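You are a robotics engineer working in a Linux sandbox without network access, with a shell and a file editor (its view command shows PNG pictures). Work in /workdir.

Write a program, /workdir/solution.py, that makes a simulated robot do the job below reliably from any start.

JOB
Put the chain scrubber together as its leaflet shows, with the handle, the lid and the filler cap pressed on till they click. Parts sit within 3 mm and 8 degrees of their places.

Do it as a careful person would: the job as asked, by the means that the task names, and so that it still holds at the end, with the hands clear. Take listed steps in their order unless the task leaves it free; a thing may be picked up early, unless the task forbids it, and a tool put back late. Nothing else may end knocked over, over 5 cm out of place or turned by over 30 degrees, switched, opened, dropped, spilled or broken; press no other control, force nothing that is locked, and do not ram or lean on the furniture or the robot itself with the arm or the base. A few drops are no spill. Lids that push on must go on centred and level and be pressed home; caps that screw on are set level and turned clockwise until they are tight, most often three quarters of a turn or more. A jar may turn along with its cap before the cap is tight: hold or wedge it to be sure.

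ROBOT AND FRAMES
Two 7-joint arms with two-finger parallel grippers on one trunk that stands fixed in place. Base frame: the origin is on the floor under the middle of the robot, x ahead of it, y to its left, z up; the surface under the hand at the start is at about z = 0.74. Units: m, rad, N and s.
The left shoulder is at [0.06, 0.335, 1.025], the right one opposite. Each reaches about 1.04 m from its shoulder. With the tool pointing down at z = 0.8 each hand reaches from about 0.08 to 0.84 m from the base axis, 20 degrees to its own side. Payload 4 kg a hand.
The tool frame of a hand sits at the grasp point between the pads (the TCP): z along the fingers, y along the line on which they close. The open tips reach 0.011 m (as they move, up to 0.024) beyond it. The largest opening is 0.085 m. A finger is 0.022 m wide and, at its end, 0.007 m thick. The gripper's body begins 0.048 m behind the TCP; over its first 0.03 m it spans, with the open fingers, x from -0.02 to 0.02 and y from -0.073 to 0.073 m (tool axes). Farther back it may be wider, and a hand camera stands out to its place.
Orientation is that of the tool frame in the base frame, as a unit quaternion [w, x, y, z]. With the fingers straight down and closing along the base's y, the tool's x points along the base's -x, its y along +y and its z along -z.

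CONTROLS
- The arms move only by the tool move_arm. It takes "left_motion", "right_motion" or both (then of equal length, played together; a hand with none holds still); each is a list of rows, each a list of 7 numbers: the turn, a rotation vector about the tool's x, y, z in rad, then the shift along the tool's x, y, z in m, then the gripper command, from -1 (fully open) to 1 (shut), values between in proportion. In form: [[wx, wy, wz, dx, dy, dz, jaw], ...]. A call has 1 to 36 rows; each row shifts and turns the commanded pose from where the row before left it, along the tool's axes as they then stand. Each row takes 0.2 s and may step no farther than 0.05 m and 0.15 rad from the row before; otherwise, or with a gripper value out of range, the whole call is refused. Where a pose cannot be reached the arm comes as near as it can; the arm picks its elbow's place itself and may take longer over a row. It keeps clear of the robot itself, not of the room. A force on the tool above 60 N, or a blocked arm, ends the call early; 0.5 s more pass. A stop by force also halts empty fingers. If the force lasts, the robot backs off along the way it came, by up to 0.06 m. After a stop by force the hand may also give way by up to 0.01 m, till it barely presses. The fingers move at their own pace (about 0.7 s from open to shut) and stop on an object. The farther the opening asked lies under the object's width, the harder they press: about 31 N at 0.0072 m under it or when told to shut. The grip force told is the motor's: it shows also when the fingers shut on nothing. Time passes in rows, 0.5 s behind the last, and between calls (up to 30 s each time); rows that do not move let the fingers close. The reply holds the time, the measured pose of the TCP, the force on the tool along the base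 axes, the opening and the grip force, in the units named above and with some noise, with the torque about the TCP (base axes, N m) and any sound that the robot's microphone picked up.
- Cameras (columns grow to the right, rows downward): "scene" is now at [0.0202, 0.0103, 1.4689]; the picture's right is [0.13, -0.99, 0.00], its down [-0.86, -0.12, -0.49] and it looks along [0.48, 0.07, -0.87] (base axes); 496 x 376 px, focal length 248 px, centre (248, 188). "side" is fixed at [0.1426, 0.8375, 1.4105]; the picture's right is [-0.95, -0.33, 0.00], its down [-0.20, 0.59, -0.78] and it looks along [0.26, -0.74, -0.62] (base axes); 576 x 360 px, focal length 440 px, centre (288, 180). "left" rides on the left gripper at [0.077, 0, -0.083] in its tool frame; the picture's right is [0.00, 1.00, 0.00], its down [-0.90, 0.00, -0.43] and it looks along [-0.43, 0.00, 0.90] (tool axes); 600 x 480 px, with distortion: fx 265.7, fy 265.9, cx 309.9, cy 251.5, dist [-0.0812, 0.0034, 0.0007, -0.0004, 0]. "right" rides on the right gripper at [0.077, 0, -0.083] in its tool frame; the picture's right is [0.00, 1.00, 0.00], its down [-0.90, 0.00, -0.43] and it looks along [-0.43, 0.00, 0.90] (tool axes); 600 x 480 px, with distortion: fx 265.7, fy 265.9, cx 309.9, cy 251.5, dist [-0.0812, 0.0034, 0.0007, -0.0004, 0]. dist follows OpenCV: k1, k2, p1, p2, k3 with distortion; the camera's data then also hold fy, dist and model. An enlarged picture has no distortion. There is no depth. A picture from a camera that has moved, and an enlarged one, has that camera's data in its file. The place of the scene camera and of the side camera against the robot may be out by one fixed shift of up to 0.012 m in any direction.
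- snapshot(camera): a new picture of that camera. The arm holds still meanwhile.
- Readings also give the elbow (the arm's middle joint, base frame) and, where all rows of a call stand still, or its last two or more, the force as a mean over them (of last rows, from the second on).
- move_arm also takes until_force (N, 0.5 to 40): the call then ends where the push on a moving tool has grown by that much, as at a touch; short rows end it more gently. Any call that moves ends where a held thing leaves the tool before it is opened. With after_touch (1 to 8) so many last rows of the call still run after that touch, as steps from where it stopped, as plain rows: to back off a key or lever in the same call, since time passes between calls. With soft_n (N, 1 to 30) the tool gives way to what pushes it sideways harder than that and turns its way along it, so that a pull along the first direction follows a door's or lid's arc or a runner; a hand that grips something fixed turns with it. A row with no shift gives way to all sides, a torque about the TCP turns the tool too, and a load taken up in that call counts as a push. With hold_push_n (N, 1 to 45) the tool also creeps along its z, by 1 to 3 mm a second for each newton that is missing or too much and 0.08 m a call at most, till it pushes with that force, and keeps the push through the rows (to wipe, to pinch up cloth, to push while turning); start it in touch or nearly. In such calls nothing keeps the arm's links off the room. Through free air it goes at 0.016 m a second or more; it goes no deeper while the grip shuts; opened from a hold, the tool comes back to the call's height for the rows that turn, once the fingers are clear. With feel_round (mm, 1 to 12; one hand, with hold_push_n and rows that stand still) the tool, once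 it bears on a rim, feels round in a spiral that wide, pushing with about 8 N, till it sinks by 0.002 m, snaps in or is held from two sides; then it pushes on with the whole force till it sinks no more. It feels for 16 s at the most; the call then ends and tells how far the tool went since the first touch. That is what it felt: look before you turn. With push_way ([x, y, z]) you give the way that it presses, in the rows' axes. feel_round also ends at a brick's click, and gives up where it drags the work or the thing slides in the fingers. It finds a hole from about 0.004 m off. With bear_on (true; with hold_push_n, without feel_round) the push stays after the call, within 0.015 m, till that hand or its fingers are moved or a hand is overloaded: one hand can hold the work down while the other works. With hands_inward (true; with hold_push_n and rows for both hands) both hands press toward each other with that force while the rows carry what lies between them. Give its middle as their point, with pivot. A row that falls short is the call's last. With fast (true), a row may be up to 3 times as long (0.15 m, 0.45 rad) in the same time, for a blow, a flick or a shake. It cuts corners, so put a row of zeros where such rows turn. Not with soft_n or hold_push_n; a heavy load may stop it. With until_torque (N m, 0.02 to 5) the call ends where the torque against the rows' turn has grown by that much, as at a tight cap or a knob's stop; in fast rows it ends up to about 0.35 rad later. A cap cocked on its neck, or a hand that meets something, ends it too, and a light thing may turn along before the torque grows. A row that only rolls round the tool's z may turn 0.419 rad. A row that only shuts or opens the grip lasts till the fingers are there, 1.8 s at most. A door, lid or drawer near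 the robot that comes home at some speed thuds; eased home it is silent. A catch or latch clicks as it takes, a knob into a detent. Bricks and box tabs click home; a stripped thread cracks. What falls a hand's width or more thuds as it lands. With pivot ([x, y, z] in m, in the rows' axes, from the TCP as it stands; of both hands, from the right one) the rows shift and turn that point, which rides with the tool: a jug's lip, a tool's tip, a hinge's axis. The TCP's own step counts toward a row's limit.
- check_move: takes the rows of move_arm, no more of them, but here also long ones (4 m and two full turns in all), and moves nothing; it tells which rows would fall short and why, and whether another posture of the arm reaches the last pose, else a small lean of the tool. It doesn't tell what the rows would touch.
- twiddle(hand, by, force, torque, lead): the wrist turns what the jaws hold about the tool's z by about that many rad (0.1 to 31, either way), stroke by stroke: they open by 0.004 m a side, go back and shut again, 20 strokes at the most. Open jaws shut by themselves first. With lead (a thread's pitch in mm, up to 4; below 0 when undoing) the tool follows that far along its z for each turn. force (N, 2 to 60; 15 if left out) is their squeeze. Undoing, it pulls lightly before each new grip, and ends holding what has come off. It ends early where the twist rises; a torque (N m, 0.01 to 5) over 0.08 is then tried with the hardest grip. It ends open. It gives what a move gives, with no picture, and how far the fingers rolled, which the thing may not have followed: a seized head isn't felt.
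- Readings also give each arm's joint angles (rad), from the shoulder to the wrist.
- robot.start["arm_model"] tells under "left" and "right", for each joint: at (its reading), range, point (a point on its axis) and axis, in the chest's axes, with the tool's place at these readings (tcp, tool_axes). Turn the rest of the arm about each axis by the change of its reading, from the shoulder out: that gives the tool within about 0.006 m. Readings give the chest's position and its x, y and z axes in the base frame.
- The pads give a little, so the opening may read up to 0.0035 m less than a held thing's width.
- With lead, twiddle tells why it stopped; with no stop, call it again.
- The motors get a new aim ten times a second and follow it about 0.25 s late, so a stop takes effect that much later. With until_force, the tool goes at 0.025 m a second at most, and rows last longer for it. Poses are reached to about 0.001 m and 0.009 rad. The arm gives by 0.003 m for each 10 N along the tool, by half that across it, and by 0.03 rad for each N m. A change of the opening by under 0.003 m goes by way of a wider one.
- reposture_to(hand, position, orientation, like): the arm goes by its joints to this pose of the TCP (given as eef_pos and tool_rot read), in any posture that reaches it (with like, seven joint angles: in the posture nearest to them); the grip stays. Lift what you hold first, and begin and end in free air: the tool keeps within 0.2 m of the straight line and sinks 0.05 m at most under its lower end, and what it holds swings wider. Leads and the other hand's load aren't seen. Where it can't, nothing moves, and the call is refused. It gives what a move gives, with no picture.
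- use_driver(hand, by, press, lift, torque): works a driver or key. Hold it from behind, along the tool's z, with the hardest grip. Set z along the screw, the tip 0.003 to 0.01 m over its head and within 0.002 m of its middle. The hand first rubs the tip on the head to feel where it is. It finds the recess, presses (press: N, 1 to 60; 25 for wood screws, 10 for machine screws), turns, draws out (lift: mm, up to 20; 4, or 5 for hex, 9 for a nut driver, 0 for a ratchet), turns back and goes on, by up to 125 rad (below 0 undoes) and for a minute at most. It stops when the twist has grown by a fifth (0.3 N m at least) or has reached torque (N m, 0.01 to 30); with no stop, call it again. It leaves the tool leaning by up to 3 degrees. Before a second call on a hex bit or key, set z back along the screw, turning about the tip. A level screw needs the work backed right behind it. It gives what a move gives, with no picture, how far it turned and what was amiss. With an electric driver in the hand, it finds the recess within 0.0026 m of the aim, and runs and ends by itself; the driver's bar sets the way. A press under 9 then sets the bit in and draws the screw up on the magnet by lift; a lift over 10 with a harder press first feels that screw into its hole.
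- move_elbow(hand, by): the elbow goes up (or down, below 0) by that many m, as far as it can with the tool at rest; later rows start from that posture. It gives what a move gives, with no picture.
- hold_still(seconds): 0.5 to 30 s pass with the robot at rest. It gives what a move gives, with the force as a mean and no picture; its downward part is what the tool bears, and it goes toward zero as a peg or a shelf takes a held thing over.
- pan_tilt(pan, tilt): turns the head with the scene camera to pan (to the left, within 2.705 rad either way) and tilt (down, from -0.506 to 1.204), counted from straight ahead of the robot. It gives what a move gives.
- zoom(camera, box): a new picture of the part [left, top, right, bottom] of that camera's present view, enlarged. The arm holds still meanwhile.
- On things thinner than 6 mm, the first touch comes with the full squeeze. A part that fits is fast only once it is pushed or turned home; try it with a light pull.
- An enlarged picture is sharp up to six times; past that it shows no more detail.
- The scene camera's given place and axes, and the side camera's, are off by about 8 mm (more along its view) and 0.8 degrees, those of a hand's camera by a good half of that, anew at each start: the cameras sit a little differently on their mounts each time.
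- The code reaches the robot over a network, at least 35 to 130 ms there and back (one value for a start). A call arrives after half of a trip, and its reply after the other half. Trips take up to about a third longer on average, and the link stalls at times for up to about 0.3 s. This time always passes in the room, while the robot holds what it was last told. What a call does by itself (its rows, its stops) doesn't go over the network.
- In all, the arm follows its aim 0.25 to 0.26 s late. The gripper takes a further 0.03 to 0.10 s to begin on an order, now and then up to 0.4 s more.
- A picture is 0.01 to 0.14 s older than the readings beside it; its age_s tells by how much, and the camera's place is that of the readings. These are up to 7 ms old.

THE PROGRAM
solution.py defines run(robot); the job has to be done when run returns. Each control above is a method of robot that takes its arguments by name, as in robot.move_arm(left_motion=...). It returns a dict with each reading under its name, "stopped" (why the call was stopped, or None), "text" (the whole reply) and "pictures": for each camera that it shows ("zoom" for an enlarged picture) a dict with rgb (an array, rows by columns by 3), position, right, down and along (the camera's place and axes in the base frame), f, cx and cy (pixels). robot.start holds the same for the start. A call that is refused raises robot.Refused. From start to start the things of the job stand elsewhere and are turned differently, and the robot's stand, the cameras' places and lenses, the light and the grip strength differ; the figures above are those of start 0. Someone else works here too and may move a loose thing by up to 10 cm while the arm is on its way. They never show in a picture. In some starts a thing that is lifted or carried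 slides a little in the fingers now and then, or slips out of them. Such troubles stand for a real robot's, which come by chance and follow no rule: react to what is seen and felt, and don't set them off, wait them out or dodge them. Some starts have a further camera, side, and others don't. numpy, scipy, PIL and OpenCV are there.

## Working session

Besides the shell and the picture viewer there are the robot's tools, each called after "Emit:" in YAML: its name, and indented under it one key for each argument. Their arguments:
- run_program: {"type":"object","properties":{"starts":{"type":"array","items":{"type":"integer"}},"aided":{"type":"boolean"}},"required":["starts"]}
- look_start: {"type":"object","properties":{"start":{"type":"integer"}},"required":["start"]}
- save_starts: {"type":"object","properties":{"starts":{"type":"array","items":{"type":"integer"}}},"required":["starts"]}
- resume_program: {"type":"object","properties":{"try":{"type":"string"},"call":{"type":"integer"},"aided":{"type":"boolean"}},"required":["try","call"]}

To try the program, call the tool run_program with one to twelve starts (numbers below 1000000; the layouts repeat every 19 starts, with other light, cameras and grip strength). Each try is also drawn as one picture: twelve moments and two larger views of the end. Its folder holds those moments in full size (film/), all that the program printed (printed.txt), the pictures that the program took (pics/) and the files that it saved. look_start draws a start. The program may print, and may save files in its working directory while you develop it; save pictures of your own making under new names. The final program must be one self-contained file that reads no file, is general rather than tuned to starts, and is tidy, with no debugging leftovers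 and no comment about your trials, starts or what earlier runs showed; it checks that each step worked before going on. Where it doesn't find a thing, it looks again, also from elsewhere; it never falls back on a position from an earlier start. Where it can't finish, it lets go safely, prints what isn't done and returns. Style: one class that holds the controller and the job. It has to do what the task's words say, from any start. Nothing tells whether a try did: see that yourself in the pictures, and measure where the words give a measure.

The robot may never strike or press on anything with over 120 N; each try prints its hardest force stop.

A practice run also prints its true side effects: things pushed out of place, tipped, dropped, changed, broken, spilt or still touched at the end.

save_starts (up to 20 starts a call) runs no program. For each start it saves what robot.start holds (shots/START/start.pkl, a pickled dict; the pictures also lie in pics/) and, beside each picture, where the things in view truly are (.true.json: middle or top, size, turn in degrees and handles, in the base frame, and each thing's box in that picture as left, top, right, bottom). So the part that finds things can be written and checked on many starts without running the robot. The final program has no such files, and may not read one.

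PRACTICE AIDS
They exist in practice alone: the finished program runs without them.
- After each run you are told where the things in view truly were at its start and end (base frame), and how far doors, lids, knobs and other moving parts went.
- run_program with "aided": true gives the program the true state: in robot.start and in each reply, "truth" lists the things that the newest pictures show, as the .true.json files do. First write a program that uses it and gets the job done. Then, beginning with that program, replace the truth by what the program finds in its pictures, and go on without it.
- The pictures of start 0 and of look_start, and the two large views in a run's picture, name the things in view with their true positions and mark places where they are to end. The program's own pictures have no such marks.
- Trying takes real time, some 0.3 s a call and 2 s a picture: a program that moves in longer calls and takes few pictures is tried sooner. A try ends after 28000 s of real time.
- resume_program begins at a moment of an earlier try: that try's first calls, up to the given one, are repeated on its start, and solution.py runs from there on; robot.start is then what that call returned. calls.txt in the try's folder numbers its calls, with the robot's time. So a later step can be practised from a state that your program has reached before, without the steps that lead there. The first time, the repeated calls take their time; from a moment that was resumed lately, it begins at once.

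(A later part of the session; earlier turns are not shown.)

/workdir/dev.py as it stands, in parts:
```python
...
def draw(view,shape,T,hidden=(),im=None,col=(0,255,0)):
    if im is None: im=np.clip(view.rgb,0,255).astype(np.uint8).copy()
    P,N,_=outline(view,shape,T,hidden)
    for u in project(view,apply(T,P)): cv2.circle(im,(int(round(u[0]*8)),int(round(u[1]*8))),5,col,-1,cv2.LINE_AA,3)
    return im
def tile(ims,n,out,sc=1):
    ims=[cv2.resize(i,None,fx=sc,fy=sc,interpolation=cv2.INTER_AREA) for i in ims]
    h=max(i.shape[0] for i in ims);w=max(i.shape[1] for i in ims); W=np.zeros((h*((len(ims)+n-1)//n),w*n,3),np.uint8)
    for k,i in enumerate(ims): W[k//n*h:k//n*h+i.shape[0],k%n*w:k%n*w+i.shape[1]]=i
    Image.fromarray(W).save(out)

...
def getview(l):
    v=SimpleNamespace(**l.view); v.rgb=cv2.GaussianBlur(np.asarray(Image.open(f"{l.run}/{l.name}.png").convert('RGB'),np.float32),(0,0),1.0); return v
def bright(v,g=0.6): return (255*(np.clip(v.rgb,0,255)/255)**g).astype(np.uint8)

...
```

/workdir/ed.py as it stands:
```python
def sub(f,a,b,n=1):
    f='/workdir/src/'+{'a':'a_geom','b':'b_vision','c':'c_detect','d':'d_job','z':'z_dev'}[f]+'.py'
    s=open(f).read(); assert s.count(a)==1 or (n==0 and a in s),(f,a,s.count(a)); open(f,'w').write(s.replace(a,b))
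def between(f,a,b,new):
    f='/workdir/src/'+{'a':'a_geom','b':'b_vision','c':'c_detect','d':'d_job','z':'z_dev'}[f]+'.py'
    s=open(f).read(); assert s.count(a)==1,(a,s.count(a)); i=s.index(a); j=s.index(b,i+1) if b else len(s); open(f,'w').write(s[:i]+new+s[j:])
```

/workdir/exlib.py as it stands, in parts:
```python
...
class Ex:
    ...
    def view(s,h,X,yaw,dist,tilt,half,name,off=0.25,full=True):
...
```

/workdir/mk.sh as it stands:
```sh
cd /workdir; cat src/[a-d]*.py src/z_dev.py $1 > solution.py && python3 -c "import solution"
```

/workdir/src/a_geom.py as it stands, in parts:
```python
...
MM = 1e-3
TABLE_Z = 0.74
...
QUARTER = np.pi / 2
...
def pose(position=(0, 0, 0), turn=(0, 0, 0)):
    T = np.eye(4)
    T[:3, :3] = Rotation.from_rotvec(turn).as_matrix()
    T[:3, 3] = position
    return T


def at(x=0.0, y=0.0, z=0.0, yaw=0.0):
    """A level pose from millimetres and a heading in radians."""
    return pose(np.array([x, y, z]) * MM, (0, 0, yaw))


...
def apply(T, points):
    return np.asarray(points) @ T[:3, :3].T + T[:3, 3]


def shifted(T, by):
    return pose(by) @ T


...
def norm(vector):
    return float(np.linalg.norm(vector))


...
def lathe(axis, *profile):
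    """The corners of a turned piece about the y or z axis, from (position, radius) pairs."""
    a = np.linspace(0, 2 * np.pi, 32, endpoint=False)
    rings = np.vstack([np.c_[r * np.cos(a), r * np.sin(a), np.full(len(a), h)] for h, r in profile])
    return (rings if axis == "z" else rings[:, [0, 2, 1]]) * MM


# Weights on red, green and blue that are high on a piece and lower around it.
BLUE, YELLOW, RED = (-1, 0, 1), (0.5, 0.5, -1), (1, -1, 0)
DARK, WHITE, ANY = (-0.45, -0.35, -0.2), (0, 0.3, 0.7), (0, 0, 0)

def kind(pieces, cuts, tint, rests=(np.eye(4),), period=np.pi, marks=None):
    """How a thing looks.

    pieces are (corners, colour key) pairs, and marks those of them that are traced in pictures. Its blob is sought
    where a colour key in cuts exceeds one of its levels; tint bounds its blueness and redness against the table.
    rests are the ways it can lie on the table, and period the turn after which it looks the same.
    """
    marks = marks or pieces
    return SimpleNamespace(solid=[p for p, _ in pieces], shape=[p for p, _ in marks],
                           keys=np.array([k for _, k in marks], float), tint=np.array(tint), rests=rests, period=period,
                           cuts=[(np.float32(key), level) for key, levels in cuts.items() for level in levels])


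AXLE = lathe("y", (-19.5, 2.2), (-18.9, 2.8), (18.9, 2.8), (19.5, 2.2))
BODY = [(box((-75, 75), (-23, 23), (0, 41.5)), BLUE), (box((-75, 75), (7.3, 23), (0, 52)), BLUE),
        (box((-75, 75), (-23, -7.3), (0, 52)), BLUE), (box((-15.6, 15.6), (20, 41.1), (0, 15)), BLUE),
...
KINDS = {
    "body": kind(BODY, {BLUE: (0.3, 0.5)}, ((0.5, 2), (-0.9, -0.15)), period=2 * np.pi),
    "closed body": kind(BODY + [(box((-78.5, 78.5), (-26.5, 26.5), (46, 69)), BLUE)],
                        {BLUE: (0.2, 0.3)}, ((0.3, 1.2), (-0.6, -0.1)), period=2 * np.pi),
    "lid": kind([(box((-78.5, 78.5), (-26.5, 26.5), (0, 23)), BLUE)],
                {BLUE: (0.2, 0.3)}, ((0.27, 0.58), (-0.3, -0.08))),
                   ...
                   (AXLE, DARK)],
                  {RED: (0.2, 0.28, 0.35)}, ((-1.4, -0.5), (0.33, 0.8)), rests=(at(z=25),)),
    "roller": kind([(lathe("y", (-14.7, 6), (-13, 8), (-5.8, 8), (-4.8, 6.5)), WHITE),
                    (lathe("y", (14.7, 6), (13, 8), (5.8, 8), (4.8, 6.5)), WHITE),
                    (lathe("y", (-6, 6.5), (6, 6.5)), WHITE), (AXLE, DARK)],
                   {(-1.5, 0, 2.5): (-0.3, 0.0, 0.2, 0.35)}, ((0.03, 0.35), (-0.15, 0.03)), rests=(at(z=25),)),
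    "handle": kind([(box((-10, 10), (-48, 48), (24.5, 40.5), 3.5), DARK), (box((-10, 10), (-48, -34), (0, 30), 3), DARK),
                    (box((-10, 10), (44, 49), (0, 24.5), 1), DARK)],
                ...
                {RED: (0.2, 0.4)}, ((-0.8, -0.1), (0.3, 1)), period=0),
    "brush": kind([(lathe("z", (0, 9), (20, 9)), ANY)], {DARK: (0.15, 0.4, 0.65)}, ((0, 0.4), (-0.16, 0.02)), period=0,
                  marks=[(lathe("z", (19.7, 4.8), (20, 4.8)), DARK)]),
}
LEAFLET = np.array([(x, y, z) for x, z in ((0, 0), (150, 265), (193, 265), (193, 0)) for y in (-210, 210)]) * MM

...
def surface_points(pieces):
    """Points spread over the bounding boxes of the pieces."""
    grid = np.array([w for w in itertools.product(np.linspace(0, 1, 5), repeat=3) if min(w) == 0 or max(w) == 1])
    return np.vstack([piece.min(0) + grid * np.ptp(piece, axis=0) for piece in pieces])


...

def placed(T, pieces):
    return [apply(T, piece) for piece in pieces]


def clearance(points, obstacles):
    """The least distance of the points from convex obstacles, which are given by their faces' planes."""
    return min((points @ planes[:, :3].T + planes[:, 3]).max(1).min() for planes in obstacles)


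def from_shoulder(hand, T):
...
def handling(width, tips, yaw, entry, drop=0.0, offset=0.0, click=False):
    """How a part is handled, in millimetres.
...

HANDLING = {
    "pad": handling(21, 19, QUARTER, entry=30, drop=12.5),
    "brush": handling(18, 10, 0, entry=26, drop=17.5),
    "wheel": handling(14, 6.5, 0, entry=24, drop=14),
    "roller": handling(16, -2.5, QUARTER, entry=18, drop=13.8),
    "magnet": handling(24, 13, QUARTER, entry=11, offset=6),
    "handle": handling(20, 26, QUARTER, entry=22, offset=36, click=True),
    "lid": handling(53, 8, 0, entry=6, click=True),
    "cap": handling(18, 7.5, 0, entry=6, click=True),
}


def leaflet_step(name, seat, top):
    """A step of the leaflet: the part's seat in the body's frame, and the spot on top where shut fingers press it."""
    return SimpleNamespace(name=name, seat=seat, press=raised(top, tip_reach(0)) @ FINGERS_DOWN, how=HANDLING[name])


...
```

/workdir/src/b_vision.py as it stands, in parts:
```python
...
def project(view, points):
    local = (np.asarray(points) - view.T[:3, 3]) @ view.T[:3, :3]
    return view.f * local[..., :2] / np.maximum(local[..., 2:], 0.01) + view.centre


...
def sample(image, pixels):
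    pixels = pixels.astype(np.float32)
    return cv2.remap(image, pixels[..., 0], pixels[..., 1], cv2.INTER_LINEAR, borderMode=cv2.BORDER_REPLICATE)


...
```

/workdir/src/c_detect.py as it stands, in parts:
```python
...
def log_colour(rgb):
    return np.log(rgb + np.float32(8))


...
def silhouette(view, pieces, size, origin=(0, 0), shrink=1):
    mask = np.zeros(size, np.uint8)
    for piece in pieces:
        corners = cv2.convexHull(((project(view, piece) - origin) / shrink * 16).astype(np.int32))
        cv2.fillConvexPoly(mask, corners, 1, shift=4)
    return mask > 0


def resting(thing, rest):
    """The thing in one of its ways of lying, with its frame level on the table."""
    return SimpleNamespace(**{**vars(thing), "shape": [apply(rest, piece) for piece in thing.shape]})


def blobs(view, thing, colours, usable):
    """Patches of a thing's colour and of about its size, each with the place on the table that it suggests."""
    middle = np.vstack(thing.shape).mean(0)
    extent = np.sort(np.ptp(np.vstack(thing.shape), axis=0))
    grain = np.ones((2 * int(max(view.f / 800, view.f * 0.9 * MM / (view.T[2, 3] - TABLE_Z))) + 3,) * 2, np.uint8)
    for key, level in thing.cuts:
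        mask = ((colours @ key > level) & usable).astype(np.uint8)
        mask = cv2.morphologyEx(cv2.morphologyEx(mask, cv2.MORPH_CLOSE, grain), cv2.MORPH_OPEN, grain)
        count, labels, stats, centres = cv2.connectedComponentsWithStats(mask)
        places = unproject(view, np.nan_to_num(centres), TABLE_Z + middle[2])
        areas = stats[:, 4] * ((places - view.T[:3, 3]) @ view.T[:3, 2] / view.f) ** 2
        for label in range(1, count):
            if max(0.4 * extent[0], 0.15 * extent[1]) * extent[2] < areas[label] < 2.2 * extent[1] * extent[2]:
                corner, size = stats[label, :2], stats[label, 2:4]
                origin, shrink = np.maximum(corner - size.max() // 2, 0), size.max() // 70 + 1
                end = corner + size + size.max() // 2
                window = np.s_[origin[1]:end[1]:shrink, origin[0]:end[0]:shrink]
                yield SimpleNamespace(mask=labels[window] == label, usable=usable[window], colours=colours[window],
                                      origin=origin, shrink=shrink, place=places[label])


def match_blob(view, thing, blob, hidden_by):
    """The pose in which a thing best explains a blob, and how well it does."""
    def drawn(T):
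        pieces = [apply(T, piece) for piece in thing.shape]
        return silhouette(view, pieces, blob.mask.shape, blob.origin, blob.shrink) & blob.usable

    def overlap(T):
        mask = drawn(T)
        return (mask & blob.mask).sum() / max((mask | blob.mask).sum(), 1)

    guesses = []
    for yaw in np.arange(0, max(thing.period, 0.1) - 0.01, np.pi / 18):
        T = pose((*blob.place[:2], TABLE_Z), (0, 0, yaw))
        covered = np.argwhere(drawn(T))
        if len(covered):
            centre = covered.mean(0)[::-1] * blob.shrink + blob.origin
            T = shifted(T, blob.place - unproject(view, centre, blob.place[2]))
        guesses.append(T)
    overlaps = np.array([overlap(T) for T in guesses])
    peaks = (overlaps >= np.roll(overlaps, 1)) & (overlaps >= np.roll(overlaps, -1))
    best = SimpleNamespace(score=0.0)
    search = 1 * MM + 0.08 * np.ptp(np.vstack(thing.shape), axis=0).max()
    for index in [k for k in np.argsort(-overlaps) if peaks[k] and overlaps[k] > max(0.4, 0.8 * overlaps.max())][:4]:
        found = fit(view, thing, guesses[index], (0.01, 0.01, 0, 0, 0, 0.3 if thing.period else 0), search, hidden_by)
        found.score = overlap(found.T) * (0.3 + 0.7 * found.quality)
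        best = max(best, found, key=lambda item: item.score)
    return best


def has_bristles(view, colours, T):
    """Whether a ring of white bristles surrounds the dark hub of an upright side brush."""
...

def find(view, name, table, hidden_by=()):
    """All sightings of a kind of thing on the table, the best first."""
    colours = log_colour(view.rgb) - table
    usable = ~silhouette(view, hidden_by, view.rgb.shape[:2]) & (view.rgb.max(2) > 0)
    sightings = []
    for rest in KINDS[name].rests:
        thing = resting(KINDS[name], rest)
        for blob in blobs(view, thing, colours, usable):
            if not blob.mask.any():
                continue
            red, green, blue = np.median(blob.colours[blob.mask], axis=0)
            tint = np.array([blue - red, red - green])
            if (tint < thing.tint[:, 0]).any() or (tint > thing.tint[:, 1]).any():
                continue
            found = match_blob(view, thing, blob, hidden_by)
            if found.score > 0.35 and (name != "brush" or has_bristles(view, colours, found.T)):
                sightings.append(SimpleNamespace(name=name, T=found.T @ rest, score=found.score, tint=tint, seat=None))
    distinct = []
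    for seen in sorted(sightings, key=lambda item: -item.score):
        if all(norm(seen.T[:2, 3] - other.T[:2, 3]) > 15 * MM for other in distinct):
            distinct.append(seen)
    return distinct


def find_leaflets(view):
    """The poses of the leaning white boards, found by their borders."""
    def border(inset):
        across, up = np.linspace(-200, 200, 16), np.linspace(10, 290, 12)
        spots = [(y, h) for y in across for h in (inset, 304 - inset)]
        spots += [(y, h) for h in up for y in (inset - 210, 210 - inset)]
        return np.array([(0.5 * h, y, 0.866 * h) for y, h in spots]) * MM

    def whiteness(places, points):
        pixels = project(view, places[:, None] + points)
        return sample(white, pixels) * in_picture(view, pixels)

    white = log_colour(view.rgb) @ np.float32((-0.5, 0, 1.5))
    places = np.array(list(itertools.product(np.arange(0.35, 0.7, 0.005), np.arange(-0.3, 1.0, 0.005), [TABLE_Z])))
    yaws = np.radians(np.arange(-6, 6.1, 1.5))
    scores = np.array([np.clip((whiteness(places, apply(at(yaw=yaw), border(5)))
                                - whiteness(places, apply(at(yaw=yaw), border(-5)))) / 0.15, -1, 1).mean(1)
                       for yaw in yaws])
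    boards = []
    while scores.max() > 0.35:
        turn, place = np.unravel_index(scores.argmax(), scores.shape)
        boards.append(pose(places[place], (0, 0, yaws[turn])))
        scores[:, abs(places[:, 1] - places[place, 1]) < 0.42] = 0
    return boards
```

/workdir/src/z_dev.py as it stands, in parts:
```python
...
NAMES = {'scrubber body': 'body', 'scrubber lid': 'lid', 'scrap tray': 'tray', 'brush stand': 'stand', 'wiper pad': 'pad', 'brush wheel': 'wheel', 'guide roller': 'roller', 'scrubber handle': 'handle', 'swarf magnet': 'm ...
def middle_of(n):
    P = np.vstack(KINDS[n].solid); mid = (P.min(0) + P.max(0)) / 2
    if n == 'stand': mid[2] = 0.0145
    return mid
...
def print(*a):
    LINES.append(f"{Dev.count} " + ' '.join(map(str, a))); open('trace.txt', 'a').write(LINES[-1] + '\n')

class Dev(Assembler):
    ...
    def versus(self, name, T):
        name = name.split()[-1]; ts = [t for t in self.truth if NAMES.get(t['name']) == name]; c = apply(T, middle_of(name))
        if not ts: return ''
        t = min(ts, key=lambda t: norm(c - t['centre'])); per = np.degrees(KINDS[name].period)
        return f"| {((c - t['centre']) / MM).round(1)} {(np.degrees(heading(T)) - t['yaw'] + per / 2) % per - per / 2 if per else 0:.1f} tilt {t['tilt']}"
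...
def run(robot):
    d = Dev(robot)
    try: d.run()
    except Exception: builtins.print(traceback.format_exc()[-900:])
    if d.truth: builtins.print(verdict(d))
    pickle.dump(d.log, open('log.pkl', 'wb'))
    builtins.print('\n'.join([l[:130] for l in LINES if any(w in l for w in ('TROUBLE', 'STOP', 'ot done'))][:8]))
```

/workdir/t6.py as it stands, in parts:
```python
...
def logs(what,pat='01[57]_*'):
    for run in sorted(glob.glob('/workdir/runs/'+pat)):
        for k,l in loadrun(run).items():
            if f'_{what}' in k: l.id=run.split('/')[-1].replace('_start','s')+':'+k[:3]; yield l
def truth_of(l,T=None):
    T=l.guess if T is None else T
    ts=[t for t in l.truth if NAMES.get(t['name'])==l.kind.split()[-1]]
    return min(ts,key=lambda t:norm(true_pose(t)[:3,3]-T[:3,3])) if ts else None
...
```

Emit:
resume_program:
  try: "018_start10"
  call: 215

```text
start 10: the program ran to its end; ended at 341 s after 7 calls; force stops 0; side effects: sc magnet is still touched; picture: runs/020_start10/film.png
truly, at the start (base frame, m): scrubber body middle [0.326, -0.014, 0.766], turned -68.0 degrees; brush wheel middle [0.432, 0.408, 0.765], turned -91.0 degrees; brush wheel middle [0.431, 0.34, 0.765], turned -91.0 degrees; guide roller middle [0.43, 0.282, 0.765], turned -91.0 degrees; side brush middle [0.512, 0.428, 0.75], turned -76.0 degrees; side brush middle [0.304, 0.391, 0.75], turned 146.0 degrees; wiper pad middle [0.33, 0.158, 0.754], turned 161.0 degrees; swarf magnet middle [0.276, 0.121, 0.751], turned -91.0 degrees; scrubber handle middle [0.406, -0.249, 0.76], turned -124.0 degrees; scrubber lid middle [0.433, -0.095, 0.751], turned -90.0 degrees; filler cap middle [0.331, -0.174, 0.748], turned 115.0 degrees; leaflet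 middle [0.581, 0.147, 0.873], turned -92.0 degrees; brush stand middle [0.431, 0.348, 0.754], turned -91.0 degrees; scrap tray middle [0.383, 0.565, 0.754], turned -90.0 degrees; new gear middle [0.433, 0.655, 0.746], turned -90.0 degrees
truly, at the end (base frame, m): scrubber body middle [0.325, -0.014, 0.766], turned -68.0 degrees; brush wheel middle [0.336, -0.048, 0.771], turned -66.0 degrees; brush wheel middle [0.321, -0.012, 0.771], turned -68.0 degrees; guide roller middle [0.347, -0.073, 0.778], turned -68.0 degrees; side brush middle [0.319, 0.021, 0.776], turned -152.0 degrees; side brush middle [0.3, 0.013, 0.776], turned 80.0 degrees; wiper pad middle [0.301, 0.041, 0.776], turned 111.0 degrees; swarf magnet middle [0.295, 0.021, 0.849], turned -91.0 degrees; scrubber handle middle [0.406, -0.249, 0.76], turned -124.0 degrees; scrubber lid middle [0.433, -0.095, 0.751], turned -90.0 degrees; filler cap middle [0.331, -0.174, 0.748], turned 115.0 degrees; leaflet middle [0.581, 0.147, 0.873], turned -92.0 degrees; brush stand middle [0.431, 0.348, 0.754], turned -91.0 degrees
0.0242 [ 0.0194 -0.0995  0.1092] 20.7
```

```bash
cd /workdir
python3 - <<'EOF'
exec(open('ed.py').read())
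between('a','def kind(','AXLE =','''def kind(pieces, cuts, tint, height=0, period=np.pi, marks=None, core=None):
    """How a thing looks.

    pieces are (corners, colour key) pairs; marks are those of them that are traced in pictures, and core is the one
    to take hold of. Its blob is sought where a colour key in cuts exceeds one of its levels, and tint bounds its
    blueness and redness against the table. Its frame stands at height; after a turn by period it looks the same.
    """
    marks = marks or pieces
    return SimpleNamespace(
        solid=[piece for piece, _ in pieces], core=pieces[0][0] if core is None else core,
        shape=[piece for piece, _ in marks], keys=np.array([key for _, key in marks], float), cuts=cuts,
        tint=np.array(tint), height=height * MM, period=period, perched=False, righted=None)


def reframed(model, T, **changes):
    """The same thing in another frame, in which its own frame has the pose T."""
    moved = {"solid": placed(T, model.solid), "shape": placed(T, model.shape), "core": apply(T, model.core)}
    return SimpleNamespace(**{**vars(model), **moved, **changes})


def freedom_of(model, shift, turn):
    """How a thing's pose can vary; only a perched thing may be higher than usual or tilted."""
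    return shift, shift, 0.008 * model.perched, 0.3 * model.perched, 0, turn if model.period else 0


''')
sub('a','rests=(at(z=25),)),\n    "roller"','height=25, core=lathe("y", (-19.5, 17), (19.5, 17))),\n    "roller"')
sub('a','''(-0.15, 0.03)), rests=(at(z=25),)),''','''(-0.15, 0.03)),
                   height=25, core=lathe("y", (-19.5, 8), (19.5, 8))),''')
sub('a','''{RED: (0.2, 0.28, 0.35)}, ((-1.4, -0.5), (0.33, 0.8)), height''','''{RED: (0.2, 0.28, 0.35)}, ((-1.4, -0.4), (0.3, 0.8)),
                  height''')
sub('a','''def placed(T, pieces):
    return [apply(T, piece) for piece in pieces]


''','')
sub('a','''# Weights on red''','''def placed(T, pieces):
    return [apply(T, piece) for piece in pieces]


def middle_of(points):
    return (points.min(0) + points.max(0)) / 2


# Weights on red''')
sub('a','''LEAFLET = np''','''

def toppled(righted, yaw=0, period=np.pi, model=None):
    """A part that has tipped over by a quarter turn about y from the way of lying that is called righted."""
    model = model or KINDS[righted]
    tipped = pose(turn=(0, QUARTER, 0)) @ at(yaw=yaw)
    corners = apply(tipped, np.vstack(model.solid))
    tipped = shifted(tipped, -np.r_[middle_of(corners)[:2], corners[:, 2].min()])
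    return reframed(model, tipped, period=period, righted=righted, tipped=tipped)


# The ways in which dropped parts come to lie; the first word of each name is that of the part.
KINDS["wheel astray"] = reframed(KINDS["wheel"], np.eye(4), height=21 * MM, perched=True)
KINDS["roller astray"] = reframed(KINDS["roller"], np.eye(4), height=8 * MM, perched=True)
KINDS["pad on its side"] = toppled("pad")
KINDS["pad on its end"] = toppled("pad", QUARTER)
KINDS["magnet on its side"] = toppled("magnet", QUARTER)
KINDS["magnet on its end"] = toppled("magnet")
KINDS["brush on its side"] = toppled("brush", model=kind(BRISTLES, {BLUE: (0.08, 0.12)}, KINDS["brush"].tint))
KINDS["cap on its side"] = toppled("cap", period=2 * np.pi)
KINDS["cap on its head"] = toppled("cap on its side", period=0)
KINDS["handle on its end"] = toppled("handle", QUARTER, 2 * np.pi)
KINDS["handle on its back"] = toppled("handle on its end", 0, 2 * np.pi)
KINDS["handle on its left"] = toppled("handle on its end", QUARTER, 2 * np.pi)
KINDS["handle on its right"] = toppled("handle on its end", -QUARTER, 2 * np.pi)


def part_of(name):
    return name.split()[0]


LEAFLET = np''')
sub('a','kind([(lathe("z", (0, 9), (20, 9)), ANY)], {DARK','kind(BRISTLES, {DARK')
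sub('a','BODY = [','BRISTLES = [(lathe("z", (0, 9), (20, 9)), ANY)]\nBODY = [')
between('c','def resting(','def blobs(','')
sub('c','TABLE_Z + middle[2])','TABLE_Z + thing.height + middle[2])')
sub('c','T = pose((*blob.place[:2], TABLE_Z), (0, 0, yaw))','T = pose((*blob.place[:2], TABLE_Z + thing.height), (0, 0, yaw))')
sub('c','(0.01, 0.01, 0, 0, 0, 0.3 if thing.period else 0)','freedom_of(thing, 0.01, 0.3)')
between('c','def find(view','def find_leaflets','''def find(view, names):
    """All sightings of the kinds of things on the table, the best first."""
    colours = log_colour(view.rgb) - view.table
    usable = ~silhouette(view, view.covers, view.rgb.shape[:2]) & (view.rgb.max(2) > 0)
    sightings = []
    for name in names:
        thing = KINDS[name]
        for blob in blobs(view, thing, colours, usable):
            if not blob.mask.any():
                continue
            red, green, blue = np.median(blob.colours[blob.mask], axis=0)
            tint = np.array([blue - red, red - green])
            if (tint < thing.tint[:, 0]).any() or (tint > thing.tint[:, 1]).any():
                continue
            found = match_blob(view, thing, blob, view.covers)
            if found.score > 0.35 and (name != "brush" or has_bristles(view, colours, found.T)):
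                sightings.append(SimpleNamespace(name=name, T=found.T, score=found.score, tint=tint, seat=None))
    distinct = []
    for seen in sorted(sightings, key=lambda item: -item.score):
        if all(norm(seen.T[:2, 3] - other.T[:2, 3]) > 15 * MM for other in distinct):
            distinct.append(seen)
    return distinct


def is_new(seen, view, earlier):
    """Whether the place of a sighting looks different from how it looked in an earlier view."""
    points = apply(seen.T, surface_points([KINDS[seen.name].core]))
    points = (points + points.mean(0)) / 2
    now, before = (log_colour(sample(v.rgb, project(v, points)[None])[0]) - v.table for v in (view, earlier))
    return np.median(np.linalg.norm(now - before, axis=1))


''')
between('a','HANDLING = {','def leaflet_step','''HANDLING = {
    "pad": handling(21, 15, QUARTER, entry=30, drop=16),
    "brush": handling(18, 7, 0, entry=26, drop=20.2),
    "wheel": handling(14, 6, 0, entry=24, drop=14),
    "roller": handling(16, -2.5, QUARTER, entry=18, drop=13.8),
    "magnet": handling(24, 5.5, QUARTER, entry=11, drop=6.3, offset=6),
    "handle": handling(20, 23.5, QUARTER, entry=22, offset=36, click=True),
    "lid": handling(53, 8, 0, entry=6, click=True),
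    "cap": handling(18, 4, 0, entry=6, drop=2.5, click=True),
}


''')
s=open('src/z_dev.py').read().replace('middle_of(','mid_of(').replace("name = name.split()[-1]; ts = [t for t in self.truth if NAMES.get(t['name']) == name]","name = name.replace('closed ', ''); ts = [t for t in self.truth if NAMES.get(t['name']) == part_of(name)]"); open('src/z_dev.py','w').write(s)
EOF
cat > t9.py <<'EOF'
exec(open('/workdir/t6.py').read())
def cen(s): return apply(s.T,middle_of(np.vstack(KINDS[s.name].solid)))
ls=list(logs('fallen','019_*'))[int(sys.argv[1])::2]; ims=[]
for k in sys.argv[2:]:
    for l in ls:
        t=truth_of(l)
        if l.kind!=k or not t: continue
        v=getview(l); v.table=[m for m in logs('fallen',l.run.split('/')[-1]) if m.name<=l.name][-1-int(sys.argv[1])].view['table']
        S=[s for s in find(v,[n for n in KINDS if part_of(n)==k]) if norm(cen(s)-t['centre'])<0.03]; im=bright(v,0.8)
        print(l.id,t['tilt'],round(t['centre'][2]*1e3-740),*([S[0].name,round(S[0].score,2),((cen(S[0])-t['centre'])/MM).round()] if S else [k,'NONE']),end=' | ')
        if S: draw(v,KINDS[S[0].name].solid,S[0].T,(),im)
        u=np.clip(project(v,np.array(t['centre'])).astype(int),100,(500,380)); ims.append(im[u[1]-100:u[1]+100,u[0]-100:u[0]+100] if sys.argv[1]=='0' else cv2.resize(im[40:440,100:500],(200,200),interpolation=cv2.INTER_AREA))
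    print()
tile(ims,8,'v/a.png')
EOF
python3 t9.py 0 wheel roller brush cap magnet pad handle
```

```text
Traceback (most recent call last):
  File "/workdir/t9.py", line 9, in <module>
    S=[s for s in find(v,[n for n in KINDS if part_of(n)==k]) if norm(cen(s)-t['centre'])<0.03]; im=bright(v,0.8)
                  ~~~~^^^^^^^^^^^^^^^^^^^^^^^^^^^^^^^^^^^^^^^
  File "/workdir/src/c_detect.py", line 109, in find
    for blob in blobs(view, thing, colours, usable):
                ~~~~~^^^^^^^^^^^^^^^^^^^^^^^^^^^^^^
  File "/workdir/src/c_detect.py", line 48, in blobs
    for key, level in thing.cuts:
        ^^^^^^^^^^
ValueError: too many values to unpack (expected 2)
```

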